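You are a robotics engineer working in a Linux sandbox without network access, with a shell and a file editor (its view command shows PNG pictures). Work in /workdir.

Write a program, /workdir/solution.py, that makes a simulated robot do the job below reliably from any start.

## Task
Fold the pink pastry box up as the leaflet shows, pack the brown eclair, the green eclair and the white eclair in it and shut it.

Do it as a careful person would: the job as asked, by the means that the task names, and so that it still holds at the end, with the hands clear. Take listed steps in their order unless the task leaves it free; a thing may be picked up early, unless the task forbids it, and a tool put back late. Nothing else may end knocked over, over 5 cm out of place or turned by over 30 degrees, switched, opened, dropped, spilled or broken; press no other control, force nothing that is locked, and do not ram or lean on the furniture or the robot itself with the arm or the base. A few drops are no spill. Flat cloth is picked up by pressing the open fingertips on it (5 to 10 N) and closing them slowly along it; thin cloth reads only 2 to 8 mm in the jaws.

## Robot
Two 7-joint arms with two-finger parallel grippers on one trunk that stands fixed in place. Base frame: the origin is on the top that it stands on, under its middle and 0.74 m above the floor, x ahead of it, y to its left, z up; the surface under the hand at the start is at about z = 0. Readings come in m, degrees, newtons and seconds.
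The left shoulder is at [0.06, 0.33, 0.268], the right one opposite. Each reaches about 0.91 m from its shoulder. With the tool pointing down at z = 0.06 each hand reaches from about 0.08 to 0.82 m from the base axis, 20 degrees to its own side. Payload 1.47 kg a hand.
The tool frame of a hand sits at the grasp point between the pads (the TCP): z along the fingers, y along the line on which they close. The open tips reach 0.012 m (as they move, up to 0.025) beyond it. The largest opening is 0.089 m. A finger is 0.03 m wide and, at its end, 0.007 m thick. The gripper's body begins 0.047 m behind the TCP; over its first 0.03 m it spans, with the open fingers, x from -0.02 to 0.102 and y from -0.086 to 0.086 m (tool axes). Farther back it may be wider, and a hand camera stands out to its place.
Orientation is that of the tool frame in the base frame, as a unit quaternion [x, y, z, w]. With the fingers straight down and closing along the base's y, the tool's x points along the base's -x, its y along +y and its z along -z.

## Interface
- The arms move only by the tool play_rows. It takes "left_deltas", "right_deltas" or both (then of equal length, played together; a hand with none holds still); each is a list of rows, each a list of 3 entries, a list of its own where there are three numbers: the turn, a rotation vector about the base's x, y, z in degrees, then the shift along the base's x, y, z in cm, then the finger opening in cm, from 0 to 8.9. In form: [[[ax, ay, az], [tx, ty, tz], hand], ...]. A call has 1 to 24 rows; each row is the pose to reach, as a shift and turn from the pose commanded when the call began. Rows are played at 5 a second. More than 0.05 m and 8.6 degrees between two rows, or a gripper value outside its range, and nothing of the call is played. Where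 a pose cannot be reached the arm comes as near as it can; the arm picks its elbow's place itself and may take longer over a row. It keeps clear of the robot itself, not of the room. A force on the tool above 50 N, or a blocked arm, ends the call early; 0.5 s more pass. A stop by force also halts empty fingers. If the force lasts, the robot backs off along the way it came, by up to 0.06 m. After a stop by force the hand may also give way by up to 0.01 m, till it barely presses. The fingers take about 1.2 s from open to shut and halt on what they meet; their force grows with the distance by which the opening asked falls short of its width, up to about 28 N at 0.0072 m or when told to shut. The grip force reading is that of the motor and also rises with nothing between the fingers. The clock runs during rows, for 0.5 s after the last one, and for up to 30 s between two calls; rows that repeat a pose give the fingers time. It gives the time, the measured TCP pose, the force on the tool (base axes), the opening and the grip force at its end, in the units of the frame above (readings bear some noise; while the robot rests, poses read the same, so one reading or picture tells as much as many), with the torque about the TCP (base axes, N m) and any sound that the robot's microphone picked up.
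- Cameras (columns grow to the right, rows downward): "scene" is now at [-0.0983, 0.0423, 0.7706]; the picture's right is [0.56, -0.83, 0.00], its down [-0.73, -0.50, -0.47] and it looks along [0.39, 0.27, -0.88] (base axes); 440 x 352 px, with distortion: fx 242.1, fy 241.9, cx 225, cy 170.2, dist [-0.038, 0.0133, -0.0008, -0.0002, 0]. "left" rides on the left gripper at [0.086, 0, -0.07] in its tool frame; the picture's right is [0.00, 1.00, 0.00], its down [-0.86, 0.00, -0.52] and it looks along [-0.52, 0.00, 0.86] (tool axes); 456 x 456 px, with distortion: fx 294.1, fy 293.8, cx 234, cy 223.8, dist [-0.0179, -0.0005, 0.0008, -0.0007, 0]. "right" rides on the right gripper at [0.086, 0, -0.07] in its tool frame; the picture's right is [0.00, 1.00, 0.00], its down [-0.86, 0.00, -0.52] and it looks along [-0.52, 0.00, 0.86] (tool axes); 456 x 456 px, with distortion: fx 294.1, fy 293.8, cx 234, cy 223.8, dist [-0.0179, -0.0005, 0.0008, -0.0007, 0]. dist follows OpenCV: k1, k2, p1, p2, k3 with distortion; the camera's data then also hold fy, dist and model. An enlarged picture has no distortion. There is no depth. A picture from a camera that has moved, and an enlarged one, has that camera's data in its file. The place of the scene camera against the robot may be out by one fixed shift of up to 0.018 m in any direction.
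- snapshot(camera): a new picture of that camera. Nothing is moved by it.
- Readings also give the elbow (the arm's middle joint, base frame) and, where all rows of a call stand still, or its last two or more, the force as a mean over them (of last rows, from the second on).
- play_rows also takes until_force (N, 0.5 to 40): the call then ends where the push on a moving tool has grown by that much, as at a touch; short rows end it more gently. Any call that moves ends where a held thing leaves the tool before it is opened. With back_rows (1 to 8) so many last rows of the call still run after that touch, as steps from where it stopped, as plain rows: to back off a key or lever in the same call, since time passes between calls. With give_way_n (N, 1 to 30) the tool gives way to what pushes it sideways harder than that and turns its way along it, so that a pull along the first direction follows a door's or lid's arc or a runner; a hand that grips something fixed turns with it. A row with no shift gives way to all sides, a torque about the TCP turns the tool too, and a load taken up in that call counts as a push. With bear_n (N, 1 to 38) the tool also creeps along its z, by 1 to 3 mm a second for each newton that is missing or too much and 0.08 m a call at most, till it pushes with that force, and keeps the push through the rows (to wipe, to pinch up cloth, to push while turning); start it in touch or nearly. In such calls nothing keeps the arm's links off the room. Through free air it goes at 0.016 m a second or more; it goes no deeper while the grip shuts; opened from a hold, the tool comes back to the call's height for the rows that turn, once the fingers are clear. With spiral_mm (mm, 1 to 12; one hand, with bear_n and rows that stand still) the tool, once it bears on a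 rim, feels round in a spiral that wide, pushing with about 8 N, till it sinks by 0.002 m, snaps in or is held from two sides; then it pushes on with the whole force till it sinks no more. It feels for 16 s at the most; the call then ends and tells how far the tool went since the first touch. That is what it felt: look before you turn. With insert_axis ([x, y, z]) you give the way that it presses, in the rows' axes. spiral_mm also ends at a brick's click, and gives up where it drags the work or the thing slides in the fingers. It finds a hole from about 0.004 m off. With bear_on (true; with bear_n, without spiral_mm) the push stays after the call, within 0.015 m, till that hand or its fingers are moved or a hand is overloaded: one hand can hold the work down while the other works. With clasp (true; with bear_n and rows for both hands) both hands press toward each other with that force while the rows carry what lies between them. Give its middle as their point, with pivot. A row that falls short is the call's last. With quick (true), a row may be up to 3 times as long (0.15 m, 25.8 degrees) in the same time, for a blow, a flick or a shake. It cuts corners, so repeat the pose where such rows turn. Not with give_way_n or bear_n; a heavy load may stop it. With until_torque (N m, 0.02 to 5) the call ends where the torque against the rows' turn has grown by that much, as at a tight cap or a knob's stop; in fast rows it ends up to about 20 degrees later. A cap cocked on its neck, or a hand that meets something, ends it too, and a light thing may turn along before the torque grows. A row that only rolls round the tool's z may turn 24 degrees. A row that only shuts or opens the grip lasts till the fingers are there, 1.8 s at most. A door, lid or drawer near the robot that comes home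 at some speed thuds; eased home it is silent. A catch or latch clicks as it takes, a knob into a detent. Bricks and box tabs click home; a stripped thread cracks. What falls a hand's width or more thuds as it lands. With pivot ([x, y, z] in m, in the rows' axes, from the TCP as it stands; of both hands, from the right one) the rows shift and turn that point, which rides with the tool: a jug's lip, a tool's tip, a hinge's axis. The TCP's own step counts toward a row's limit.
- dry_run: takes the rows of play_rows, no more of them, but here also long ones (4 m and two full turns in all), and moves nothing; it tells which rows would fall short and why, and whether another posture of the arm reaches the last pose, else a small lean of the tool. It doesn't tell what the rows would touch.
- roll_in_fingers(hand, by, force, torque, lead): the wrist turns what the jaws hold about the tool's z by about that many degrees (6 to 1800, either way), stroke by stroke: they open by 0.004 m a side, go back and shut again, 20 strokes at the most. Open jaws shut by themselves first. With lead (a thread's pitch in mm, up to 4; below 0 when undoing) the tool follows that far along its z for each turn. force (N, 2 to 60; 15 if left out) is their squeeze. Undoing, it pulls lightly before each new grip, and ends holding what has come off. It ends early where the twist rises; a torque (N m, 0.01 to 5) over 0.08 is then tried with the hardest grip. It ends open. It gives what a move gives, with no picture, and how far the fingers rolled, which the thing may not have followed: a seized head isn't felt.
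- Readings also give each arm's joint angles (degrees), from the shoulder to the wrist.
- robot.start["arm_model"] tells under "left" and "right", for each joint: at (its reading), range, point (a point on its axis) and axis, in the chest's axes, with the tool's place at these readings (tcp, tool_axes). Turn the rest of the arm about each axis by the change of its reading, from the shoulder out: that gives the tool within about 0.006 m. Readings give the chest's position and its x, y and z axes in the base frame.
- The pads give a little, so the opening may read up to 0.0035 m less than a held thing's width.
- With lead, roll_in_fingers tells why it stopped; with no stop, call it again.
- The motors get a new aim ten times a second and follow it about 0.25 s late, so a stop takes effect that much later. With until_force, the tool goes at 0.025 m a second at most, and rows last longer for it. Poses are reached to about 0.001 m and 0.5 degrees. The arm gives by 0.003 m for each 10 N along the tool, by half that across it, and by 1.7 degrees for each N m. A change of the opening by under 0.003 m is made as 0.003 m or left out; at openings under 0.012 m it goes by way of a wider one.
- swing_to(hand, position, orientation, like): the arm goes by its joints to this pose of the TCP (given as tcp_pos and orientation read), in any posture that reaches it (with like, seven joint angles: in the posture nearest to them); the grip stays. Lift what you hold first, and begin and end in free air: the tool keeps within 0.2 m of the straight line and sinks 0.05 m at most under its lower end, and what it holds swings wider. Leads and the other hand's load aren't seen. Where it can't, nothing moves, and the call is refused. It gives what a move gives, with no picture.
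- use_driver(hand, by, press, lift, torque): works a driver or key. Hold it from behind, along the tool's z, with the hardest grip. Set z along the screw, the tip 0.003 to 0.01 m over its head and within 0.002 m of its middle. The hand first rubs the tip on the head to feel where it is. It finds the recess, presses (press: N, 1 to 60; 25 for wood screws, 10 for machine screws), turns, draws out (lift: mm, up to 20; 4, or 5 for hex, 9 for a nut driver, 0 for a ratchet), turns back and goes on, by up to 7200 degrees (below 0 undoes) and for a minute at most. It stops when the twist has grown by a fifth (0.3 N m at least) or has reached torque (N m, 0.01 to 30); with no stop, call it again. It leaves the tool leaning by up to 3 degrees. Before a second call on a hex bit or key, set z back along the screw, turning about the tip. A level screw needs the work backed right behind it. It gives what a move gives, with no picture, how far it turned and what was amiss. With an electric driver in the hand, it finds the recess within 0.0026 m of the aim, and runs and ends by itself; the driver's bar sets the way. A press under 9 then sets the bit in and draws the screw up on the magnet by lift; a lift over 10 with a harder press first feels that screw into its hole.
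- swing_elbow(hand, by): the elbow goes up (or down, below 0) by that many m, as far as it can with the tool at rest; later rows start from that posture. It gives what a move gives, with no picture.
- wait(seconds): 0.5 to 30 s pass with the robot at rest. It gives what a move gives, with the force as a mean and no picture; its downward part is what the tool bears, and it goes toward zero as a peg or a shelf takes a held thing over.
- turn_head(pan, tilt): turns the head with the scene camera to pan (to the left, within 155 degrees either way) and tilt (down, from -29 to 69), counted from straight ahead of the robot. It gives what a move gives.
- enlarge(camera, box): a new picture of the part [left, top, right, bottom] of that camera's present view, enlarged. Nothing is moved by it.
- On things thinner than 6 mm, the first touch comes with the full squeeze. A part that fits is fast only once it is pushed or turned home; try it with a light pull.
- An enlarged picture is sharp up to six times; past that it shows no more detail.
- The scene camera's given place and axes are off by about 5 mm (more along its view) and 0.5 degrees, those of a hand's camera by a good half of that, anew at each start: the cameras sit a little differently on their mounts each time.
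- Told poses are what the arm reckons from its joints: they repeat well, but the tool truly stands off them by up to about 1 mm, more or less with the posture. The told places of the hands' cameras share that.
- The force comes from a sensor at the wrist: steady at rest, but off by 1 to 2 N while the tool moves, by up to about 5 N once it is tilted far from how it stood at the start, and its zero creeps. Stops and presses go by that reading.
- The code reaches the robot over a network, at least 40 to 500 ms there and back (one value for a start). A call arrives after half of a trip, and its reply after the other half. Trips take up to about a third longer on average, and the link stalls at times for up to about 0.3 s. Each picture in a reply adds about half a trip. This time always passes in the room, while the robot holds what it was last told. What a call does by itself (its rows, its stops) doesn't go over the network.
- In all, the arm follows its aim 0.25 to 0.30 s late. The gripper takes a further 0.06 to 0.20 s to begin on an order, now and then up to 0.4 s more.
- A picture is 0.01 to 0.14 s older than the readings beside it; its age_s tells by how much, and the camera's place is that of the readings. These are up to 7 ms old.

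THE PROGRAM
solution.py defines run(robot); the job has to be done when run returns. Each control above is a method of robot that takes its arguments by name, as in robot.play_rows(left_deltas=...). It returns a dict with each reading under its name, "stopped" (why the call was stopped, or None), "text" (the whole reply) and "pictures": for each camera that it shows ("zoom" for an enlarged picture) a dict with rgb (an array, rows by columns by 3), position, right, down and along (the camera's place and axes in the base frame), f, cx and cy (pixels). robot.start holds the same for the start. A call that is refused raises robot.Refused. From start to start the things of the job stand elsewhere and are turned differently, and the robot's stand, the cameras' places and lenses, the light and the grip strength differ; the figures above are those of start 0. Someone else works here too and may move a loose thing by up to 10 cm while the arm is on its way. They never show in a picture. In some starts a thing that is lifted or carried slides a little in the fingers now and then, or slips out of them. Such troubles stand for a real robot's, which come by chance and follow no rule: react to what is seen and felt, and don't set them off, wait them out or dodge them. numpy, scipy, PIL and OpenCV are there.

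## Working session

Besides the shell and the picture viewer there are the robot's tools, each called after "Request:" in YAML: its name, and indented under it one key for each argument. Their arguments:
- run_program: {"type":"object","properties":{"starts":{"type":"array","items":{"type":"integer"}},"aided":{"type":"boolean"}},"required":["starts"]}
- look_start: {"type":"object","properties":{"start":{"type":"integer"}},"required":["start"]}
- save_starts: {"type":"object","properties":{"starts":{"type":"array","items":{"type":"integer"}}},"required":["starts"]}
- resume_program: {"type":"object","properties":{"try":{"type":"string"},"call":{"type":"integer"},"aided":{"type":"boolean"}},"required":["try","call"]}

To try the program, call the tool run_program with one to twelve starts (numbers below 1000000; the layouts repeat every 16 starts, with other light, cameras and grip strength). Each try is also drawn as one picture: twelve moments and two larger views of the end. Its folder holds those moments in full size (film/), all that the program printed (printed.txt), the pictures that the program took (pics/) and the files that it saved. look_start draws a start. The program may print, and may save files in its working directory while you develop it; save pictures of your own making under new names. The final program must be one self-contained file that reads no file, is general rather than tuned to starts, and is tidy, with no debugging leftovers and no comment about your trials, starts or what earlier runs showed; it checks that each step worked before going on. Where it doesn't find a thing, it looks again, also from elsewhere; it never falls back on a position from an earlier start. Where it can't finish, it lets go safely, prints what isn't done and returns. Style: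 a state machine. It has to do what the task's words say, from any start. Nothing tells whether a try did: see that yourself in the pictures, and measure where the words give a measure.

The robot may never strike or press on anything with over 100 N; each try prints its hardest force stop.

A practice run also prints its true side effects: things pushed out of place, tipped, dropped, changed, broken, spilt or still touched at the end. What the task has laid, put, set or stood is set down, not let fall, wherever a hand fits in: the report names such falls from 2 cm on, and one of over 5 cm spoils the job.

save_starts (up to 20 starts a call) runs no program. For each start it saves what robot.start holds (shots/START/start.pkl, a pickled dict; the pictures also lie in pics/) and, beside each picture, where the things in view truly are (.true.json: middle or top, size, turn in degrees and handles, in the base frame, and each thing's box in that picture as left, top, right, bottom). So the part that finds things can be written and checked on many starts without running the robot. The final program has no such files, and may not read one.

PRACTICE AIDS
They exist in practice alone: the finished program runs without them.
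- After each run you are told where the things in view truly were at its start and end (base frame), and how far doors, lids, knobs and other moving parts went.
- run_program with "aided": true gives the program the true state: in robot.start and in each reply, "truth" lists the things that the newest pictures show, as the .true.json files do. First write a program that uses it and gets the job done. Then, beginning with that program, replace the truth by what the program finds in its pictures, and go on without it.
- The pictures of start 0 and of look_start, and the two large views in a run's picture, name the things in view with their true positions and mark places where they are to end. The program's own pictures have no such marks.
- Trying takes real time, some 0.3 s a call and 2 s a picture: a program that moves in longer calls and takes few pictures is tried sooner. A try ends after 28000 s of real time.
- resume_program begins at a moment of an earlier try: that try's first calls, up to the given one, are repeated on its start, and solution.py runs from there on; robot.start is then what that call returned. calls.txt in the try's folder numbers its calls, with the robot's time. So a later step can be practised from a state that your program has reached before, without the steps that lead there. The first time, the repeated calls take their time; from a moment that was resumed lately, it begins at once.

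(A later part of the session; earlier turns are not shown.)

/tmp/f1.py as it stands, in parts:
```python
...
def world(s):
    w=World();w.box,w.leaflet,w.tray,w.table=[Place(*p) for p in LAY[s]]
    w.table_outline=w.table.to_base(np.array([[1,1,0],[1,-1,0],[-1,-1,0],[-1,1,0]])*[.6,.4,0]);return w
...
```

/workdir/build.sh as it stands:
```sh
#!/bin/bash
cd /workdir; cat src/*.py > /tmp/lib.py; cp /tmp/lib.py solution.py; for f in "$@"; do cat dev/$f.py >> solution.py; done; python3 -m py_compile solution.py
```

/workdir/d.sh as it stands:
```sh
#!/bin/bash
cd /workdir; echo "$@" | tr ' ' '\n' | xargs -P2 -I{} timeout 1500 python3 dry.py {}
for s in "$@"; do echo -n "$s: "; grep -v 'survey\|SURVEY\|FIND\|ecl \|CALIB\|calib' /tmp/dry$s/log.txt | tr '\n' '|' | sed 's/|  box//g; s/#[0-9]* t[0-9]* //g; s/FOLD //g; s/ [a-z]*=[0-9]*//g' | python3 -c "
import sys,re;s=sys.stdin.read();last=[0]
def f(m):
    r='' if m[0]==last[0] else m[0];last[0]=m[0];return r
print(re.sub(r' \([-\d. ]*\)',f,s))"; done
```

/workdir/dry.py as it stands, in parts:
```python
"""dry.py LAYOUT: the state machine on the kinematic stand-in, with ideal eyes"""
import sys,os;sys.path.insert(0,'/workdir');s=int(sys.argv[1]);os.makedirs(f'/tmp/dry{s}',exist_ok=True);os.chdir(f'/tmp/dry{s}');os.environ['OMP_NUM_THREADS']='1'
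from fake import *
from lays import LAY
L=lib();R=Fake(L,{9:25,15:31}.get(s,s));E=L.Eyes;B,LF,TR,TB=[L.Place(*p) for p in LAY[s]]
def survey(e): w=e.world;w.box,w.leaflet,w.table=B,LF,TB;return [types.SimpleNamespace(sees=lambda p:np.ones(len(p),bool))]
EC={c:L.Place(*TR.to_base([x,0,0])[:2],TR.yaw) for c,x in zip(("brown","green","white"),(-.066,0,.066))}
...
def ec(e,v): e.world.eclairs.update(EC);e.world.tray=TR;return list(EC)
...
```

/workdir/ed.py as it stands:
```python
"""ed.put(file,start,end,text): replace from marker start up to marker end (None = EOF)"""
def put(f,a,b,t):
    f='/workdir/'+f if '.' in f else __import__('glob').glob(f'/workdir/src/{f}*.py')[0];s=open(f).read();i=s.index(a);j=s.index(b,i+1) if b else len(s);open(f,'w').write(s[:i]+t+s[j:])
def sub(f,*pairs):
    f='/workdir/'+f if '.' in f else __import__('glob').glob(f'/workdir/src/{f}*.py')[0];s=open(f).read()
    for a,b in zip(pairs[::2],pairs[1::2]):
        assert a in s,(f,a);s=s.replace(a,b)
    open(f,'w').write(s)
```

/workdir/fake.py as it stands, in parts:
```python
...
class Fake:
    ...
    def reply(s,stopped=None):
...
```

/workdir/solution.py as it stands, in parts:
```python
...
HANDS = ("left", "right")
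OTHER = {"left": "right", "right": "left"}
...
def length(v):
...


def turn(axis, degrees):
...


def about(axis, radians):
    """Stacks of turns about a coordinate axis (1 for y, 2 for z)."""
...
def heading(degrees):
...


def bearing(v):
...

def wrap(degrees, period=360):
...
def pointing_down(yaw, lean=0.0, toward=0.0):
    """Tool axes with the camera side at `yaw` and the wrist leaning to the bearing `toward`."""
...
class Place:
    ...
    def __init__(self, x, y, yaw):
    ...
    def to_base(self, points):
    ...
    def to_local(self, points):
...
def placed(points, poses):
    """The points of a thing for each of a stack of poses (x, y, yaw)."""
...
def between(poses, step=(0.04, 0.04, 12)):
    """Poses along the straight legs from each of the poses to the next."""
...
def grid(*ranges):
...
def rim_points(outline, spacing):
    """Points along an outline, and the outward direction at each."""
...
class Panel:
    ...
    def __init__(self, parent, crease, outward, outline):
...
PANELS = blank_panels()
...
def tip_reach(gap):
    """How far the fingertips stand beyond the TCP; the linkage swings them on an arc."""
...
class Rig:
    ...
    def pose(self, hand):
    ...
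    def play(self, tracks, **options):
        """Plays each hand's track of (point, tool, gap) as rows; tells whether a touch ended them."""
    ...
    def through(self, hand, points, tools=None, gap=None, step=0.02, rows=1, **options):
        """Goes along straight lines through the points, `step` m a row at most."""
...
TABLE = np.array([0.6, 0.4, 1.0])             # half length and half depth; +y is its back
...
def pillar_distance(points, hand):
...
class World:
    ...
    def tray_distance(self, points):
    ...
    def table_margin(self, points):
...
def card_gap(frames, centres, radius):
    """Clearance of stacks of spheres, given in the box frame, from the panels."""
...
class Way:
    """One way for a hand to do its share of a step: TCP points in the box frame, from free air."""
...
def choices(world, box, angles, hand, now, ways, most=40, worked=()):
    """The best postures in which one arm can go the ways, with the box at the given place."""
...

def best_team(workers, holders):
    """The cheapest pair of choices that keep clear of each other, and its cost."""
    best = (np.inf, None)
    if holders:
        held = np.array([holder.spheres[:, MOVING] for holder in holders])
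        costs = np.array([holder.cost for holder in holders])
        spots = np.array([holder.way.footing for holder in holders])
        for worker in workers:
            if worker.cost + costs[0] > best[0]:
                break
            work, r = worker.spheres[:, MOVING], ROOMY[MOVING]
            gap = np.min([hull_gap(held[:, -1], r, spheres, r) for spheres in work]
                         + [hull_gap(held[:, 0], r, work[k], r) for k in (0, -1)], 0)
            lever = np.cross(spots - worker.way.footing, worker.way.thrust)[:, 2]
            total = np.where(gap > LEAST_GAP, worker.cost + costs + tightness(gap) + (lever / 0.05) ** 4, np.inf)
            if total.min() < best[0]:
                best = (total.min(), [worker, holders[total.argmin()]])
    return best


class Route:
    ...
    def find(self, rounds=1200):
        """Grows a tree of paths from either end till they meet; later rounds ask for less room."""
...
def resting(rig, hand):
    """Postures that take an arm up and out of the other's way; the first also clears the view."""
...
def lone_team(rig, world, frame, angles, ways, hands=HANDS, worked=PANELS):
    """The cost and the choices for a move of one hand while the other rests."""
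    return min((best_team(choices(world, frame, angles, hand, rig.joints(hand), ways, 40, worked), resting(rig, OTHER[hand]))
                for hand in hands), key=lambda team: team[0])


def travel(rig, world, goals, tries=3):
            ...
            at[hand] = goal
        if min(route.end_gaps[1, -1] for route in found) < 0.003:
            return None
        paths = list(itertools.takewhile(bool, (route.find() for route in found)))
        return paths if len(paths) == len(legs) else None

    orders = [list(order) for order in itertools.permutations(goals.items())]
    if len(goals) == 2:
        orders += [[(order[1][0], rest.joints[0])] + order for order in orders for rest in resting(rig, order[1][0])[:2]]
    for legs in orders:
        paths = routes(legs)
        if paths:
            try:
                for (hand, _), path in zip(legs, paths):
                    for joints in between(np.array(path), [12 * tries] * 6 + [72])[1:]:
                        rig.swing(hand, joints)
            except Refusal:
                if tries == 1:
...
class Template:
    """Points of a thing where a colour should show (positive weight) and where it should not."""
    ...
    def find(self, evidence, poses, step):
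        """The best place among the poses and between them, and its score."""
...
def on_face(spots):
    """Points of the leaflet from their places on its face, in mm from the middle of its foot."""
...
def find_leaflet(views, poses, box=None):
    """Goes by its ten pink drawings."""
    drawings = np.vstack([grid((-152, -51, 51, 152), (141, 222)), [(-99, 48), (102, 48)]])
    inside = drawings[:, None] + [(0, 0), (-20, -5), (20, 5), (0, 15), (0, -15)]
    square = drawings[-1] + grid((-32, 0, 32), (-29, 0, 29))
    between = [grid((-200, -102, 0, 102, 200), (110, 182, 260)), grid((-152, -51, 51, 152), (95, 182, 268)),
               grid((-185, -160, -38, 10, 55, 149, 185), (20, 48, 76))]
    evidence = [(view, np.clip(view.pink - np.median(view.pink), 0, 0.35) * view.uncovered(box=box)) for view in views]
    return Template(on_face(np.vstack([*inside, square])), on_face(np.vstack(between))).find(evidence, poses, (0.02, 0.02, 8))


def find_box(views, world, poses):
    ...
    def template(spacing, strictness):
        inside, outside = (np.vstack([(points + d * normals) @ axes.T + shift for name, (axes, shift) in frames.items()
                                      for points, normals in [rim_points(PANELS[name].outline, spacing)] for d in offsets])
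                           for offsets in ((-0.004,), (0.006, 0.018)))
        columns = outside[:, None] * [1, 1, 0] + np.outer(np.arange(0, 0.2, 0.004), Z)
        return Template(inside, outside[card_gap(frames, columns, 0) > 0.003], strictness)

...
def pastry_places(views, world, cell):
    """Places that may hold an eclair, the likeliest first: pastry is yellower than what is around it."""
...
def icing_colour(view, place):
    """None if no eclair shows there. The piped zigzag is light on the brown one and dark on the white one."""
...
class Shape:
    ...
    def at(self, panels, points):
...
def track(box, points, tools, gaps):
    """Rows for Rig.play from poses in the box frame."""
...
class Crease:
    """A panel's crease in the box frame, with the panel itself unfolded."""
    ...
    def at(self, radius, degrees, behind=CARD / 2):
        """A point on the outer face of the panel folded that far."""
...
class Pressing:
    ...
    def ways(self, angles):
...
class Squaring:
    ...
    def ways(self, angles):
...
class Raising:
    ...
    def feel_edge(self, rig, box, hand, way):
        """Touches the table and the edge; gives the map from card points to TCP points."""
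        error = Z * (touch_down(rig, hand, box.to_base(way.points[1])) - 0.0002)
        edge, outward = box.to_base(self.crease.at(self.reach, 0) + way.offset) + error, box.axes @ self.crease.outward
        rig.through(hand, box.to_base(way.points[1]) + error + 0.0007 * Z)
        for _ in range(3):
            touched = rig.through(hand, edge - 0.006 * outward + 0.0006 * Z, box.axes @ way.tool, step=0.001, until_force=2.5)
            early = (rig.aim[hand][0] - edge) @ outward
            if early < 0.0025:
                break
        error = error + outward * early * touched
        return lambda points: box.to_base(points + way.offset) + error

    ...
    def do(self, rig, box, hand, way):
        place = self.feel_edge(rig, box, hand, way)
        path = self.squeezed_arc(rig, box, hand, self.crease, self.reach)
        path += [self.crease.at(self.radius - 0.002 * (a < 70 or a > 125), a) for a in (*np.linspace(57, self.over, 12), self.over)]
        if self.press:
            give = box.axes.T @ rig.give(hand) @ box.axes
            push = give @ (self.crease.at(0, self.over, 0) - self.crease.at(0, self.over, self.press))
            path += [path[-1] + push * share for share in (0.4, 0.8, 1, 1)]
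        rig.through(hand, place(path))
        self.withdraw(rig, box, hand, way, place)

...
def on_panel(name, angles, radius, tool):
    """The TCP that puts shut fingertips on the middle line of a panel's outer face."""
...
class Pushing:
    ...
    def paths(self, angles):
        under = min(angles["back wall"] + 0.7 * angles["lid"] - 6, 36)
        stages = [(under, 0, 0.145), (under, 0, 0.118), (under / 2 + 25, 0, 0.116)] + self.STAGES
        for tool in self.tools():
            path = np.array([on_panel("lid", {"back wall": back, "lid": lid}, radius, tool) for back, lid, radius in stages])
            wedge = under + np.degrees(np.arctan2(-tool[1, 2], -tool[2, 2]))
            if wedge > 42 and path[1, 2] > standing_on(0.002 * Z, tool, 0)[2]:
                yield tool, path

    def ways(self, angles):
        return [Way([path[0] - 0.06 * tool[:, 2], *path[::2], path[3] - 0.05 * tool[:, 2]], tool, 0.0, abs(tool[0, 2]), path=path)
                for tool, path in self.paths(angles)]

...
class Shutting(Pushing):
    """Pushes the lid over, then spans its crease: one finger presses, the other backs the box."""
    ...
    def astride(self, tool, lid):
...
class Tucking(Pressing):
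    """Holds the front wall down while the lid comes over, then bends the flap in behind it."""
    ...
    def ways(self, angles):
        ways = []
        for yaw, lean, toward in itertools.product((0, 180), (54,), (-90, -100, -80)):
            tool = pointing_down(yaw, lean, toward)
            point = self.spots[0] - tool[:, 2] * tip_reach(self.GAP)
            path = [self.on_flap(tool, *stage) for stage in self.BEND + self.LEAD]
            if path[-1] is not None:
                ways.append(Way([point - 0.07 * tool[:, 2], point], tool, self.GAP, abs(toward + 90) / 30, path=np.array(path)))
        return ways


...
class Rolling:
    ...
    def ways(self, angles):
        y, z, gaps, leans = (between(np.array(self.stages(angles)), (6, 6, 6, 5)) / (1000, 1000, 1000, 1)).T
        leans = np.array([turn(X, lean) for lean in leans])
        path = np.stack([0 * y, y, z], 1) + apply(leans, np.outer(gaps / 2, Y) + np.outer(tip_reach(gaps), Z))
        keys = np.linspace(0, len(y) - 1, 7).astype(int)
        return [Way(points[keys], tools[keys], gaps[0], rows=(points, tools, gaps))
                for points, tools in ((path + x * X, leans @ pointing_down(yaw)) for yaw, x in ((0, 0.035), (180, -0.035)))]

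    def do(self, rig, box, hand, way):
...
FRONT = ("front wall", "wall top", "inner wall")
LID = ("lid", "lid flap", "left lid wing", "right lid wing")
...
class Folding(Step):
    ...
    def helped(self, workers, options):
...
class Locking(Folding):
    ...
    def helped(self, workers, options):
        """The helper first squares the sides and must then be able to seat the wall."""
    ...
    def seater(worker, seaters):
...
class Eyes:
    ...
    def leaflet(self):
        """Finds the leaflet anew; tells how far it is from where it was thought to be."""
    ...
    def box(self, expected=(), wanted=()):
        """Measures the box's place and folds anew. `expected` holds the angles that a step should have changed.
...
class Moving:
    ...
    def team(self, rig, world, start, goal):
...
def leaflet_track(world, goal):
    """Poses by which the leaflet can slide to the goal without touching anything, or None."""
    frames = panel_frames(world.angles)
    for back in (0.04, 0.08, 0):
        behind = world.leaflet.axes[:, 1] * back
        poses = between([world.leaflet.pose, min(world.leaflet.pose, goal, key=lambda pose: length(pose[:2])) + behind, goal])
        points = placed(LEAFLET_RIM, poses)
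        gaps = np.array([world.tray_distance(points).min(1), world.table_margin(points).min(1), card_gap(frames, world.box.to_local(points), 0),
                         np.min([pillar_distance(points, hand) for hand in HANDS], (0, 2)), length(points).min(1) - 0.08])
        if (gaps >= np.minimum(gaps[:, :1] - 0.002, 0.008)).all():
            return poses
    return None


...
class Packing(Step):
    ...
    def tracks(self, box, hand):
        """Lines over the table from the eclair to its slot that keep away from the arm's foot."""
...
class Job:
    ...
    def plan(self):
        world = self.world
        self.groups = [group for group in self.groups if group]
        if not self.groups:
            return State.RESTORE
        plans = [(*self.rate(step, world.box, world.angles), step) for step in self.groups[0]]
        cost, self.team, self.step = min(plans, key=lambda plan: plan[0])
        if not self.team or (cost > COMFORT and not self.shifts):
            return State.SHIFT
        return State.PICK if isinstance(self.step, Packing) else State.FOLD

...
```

View /workdir/runs/068_start24/film.png

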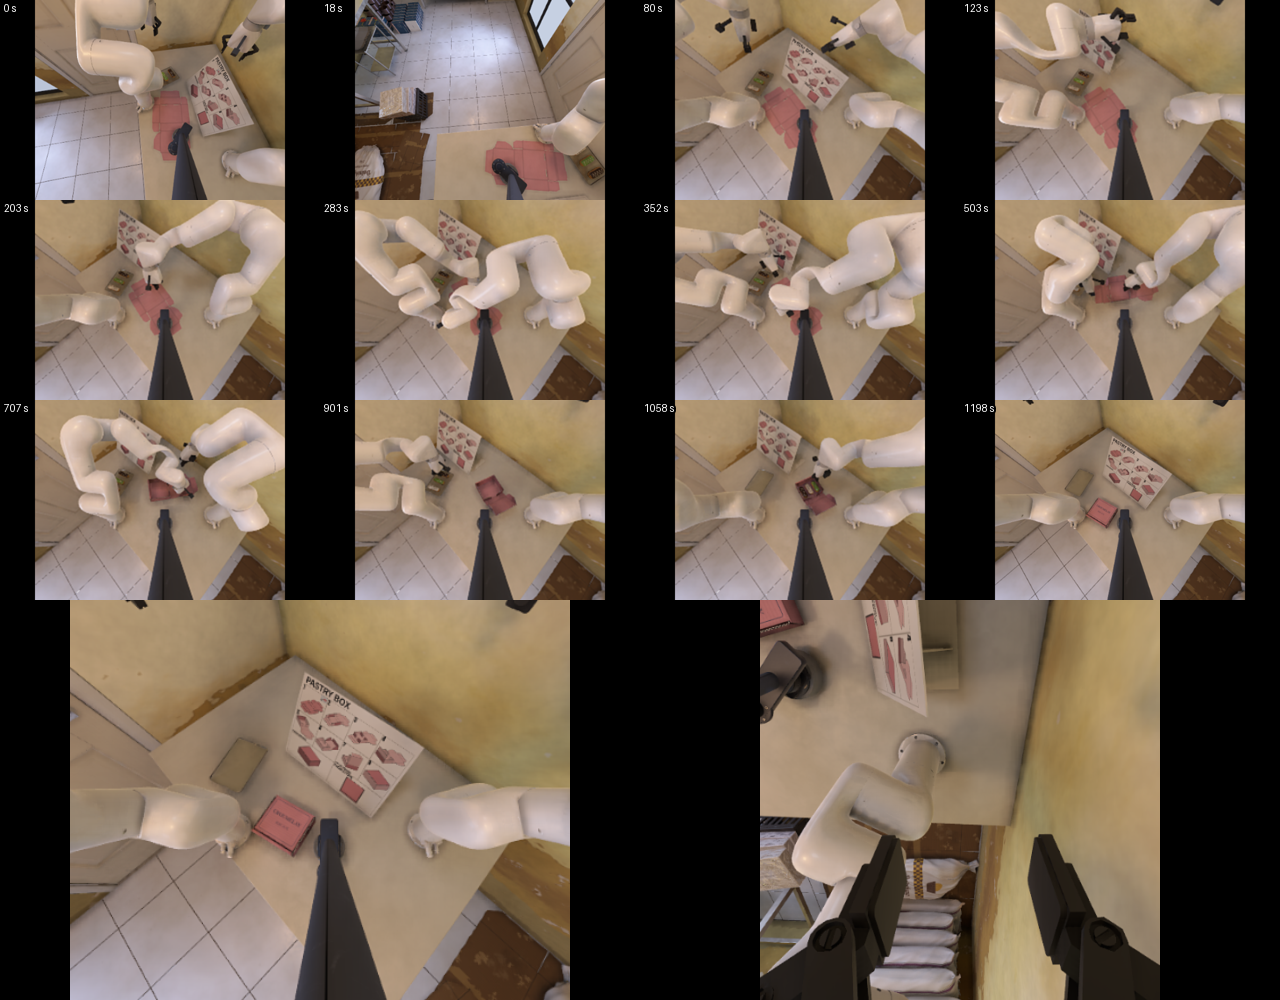

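```bash
cd /workdir; python3 - <<'E'
import glob
R={
('a',107):'''legs = [np.linspace(a, b, int(np.abs((b - a) / step).max()) + 2)[1:] for a, b in zip(poses, poses[1:])]
return np.vstack([poses[:1], *legs])''',
('d',264):'''orders += [[(order[1][0], rest.joints[0])] + order
           for order in orders for rest in resting(rig, order[1][0])[:2]]''',
('e',45):'''position = self.position + offset[:3] + self.axes @ offset[3:6]
return position, self.axes @ Rotation.from_rotvec(offset[6:]).as_matrix()''',
('e',149):'spots = world.table.to_base(grid(*(np.arange(-half, half, spacing) for half in TABLE[:2]), [0]))',
('e',161):'''template = Template(on_face(np.vstack([*inside, square])), on_face(np.vstack(blank)))
return template.find(evidence, poses, (0.02, 0.02, 8))''',
('e',170):'''for points, normals in [rim_points(PANELS[name].outline, spacing)]
for d in offsets])''',
('e',185):'''beside = np.vstack([rim + d * outward for d in (0.003, 0.007)])
template = Template(np.vstack([bare, rim - 0.001 * outward]), beside)''',
('f',19):'''tools, gaps = np.broadcast_to(tools, (count, 3, 3)), np.broadcast_to(gaps, count)
return list(zip(box.to_base(points), box.axes @ tools, gaps))''',
('f',136):'''touched = rig.through(hand, edge - 0.006 * outward + 0.0006 * Z, box.axes @ way.tool,
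                      step=0.001, until_force=2.5)''',
('f',152):'''path += [self.crease.at(self.radius - 0.002 * (a < 70 or a > 125), a)
         for a in (*np.linspace(57, self.over, 12), self.over)]''',
('f',235):'''path = np.array([on_panel("lid", {"back wall": back, "lid": lid}, radius, tool)
                 for back, lid, radius in stages])''',
('f',241):'''return [Way([path[0] - 0.06 * tool[:, 2], *path[::2], path[3] - 0.05 * tool[:, 2]],
            tool, 0.0, abs(tool[0, 2]), path=path)''',
('f',262):'''crease = Crease("lid", {"back wall": 90})
return crease.pivot - ahead * Y + height * Z + across - tool[:, 2] * tip_reach(self.GAP)''',
('f',309):'''ways.append(Way([point - 0.07 * tool[:, 2], point], tool, self.GAP, abs(toward + 90) / 30,
                path=np.array(path)))''',
('f',367):'''for yaw, x in ((0, 0.035), (180, -0.035))
for points, tools in [(path + x * X, leans @ pointing_down(yaw))]]''',
('g',60):'best = min(best, self.helped(workers, functools.partial(options, OTHER[hand])), key=cost_of)',
('g',80):'''upright = dict.fromkeys(walls + ("left front ear", "right front ear"), 89.5)
result = {**upright, "wall top": 81, "inner wall": 99}''',
('g',106):'''ways = self.ways[self.seating]
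seaters = choices(world, world.box, world.angles, hand, rig.joints(hand), ways, 200, FRONT)
pair = self.seater(worker, seaters)[1]''',
('g',120):'''result = {"back wall": 88, "lid": 93, "lid flap": 86}
super().__init__(Shutting(), Tucking(), 172, result, [{"back wall": 70}], LID)''',
('g',131):'''spanning = np.linspace(push.path[-1], astride(57), 9)
rig.play({pusher: track(box, spanning, push.tool, np.linspace(0, shutting.GAP, 9))})''',
('h',17):'''reply = robot.enlarge(camera=camera, box=box) if box else robot.snapshot(camera=camera)
picture = reply["pictures"]["zoom" if box else camera]''',
('h',41):'''point = -tool @ (self.CAMERA + self.SIGHT * (distance + more))
ways.append(Way([point], tool, 0.089, more * 8 - lean / 40))''',
('h',169):'''places = pastry_places([view], world, 0.004) if view else []
found = {icing_colour(view, place): place for place in reversed(places)}''',
('i',7):'''points = place.to_local(placed(point[None], poses)[:, 0])
return list(points), [turn(Z, yaw - place.yaw) @ tool for yaw in poses[:, 2]]''',
('i',103):'''shifts = [off * heading(place.yaw + a) for off in (0.012, 0.024) for a in (90, 0, 180)]
return place.pose + np.array([0 * X, *shifts])''',
('i',111):'''nearer = min(world.leaflet.pose, goal, key=lambda pose: length(pose[:2]))
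poses = between([world.leaflet.pose, nearer + behind, goal])''',
('i',113):'''gaps = np.array([world.tray_distance(points).min(1), world.table_margin(points).min(1),
                 card_gap(frames, world.box.to_local(points), 0), length(points).min(1) - 0.08,''',
('i',114):'np.min([pillar_distance(points, hand) for hand in HANDS], (0, 2))])',
('i',174):'''bearings = bearing(a) + shares * wrap(bearing(b) - bearing(a))
arc = box.to_local([foot + heading(angle) * radius for angle, radius in zip(bearings, radii)])''',
('i',190):'''spins = wrap(box.yaw - self.eclair.yaw, 180) + np.array([-180, 0, 180])
for line, spin in itertools.product(self.tracks(box, hand), spins):''',
('i',192):'''yaws = np.radians(self.eclair.yaw - box.yaw + shares * spin)
turns = about(1, -0.07 * shares * np.sign(self.slot[0])) @ about(2, yaws)''',
('i',196):'''off_table = world.table_margin(box.to_base(line)) < 0.015
risk = length(np.diff(path, axis=0)) @ (1 + 3 * high + 8 * off_table)[1:]''',
('i',197):'''path = np.array([line[0] + self.LOOK * Z, *path, self.slot - 0.001 * Z])
turns = turns[[0, *range(len(line)), -1]]''',
('i',199):'''risk += abs(spin) / 200
ways += [Way(path + turns @ grasp.point, turns @ grasp.tool, grasp.gap, grasp.cost + risk,''',
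('i',277):'''ways = [Way(points, pointing_down(yaw), 0.0) for yaw in (90, 270)]
return lone_team(rig, world, box, angles, ways, worked=())''',
('j',54):'''now, rest = rig.joints(hand), resting(rig, hand)[0].joints[0]
for joints in np.linspace(now, rest, int(abs(now[0]) / 45) + 2)[1:]:''',
('d',245):'workers = {hand: choices(world, frame, angles, hand, rig.joints(hand), ways, 40, worked) for hand in hands}',
('d',246):'\0    return min((best_team(workers[hand], resting(rig, OTHER[hand])) for hand in hands), key=cost_of)',
}
for f in glob.glob('src/*.py'):
    L=open(f).read().split('\n')
    for (k,n),t in R.items():
        if f[4]==k:
            ind=L[n-1][:len(L[n-1])-len(L[n-1].lstrip())]
            L[n-1]=t[1:] if t[0]=='\0' else '\n'.join(ind+x for x in t.split('\n'))
    open(f,'w').write('\n'.join(L).replace('key=lambda team: team[0]','key=cost_of').replace('key=lambda plan: plan[0]','key=cost_of'))
from ed import *
sub('d','def best_team(','def cost_of(plan):\n    return plan[0]\n\n\ndef best_team(')
sub('e','    between = [grid((-200','    blank = [grid((-200','               grid((-185','             grid((-185')
E
./build.sh; awk 'length>120' solution.py; python3 -c "import ast;ast.parse(open('solution.py').read())"; ./build.sh k; timeout 570 ./d.sh 13 1 | cut -c1-500
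```

```text
The box is folded, packed and shut.
The box is folded, packed and shut.
13:    (186 207 146.0) (438 110 -123.0) (301 105 -135.0)|CLEAR |  lf (438 110 -123.0)|  lf (566 335 -123.0)|ls 3  |SHIFT |rs 1  |lbe 1  |rbe 1  |lfe 1  |rfe 2  |fw 1  |iw 1  |lf 1  |llw 2  |rlw 1  |bw 2  |SHIFT |bw 3  |PICK |CARRY |PICK |CARRY |ftle 0|PICK |CARRY |l 3  |RESTORE |  lf|  lf|  lf (438 110 -123.0)|RETIRE |END t725 real 188 left 0|
1:    (204 -129 -19.7) (-130 -284 89.0) (-45 -175 90.0)|CLEAR |ls 2  |rs 1  |SHIFT |rbe 1  |lbe 1  |rfe 1  |lfe 2  |fw 1  |iw 2  |lf 1  |llw 2  |rlw 2  |bw 3  |bw 1  |SHIFT |PICK |CARRY |SHIFT |PICK |CARRY |ftle 0|SHIFT |PICK |CARRY |l 2  |RESTORE |RETIRE |END t673 real 171 left 0|
```

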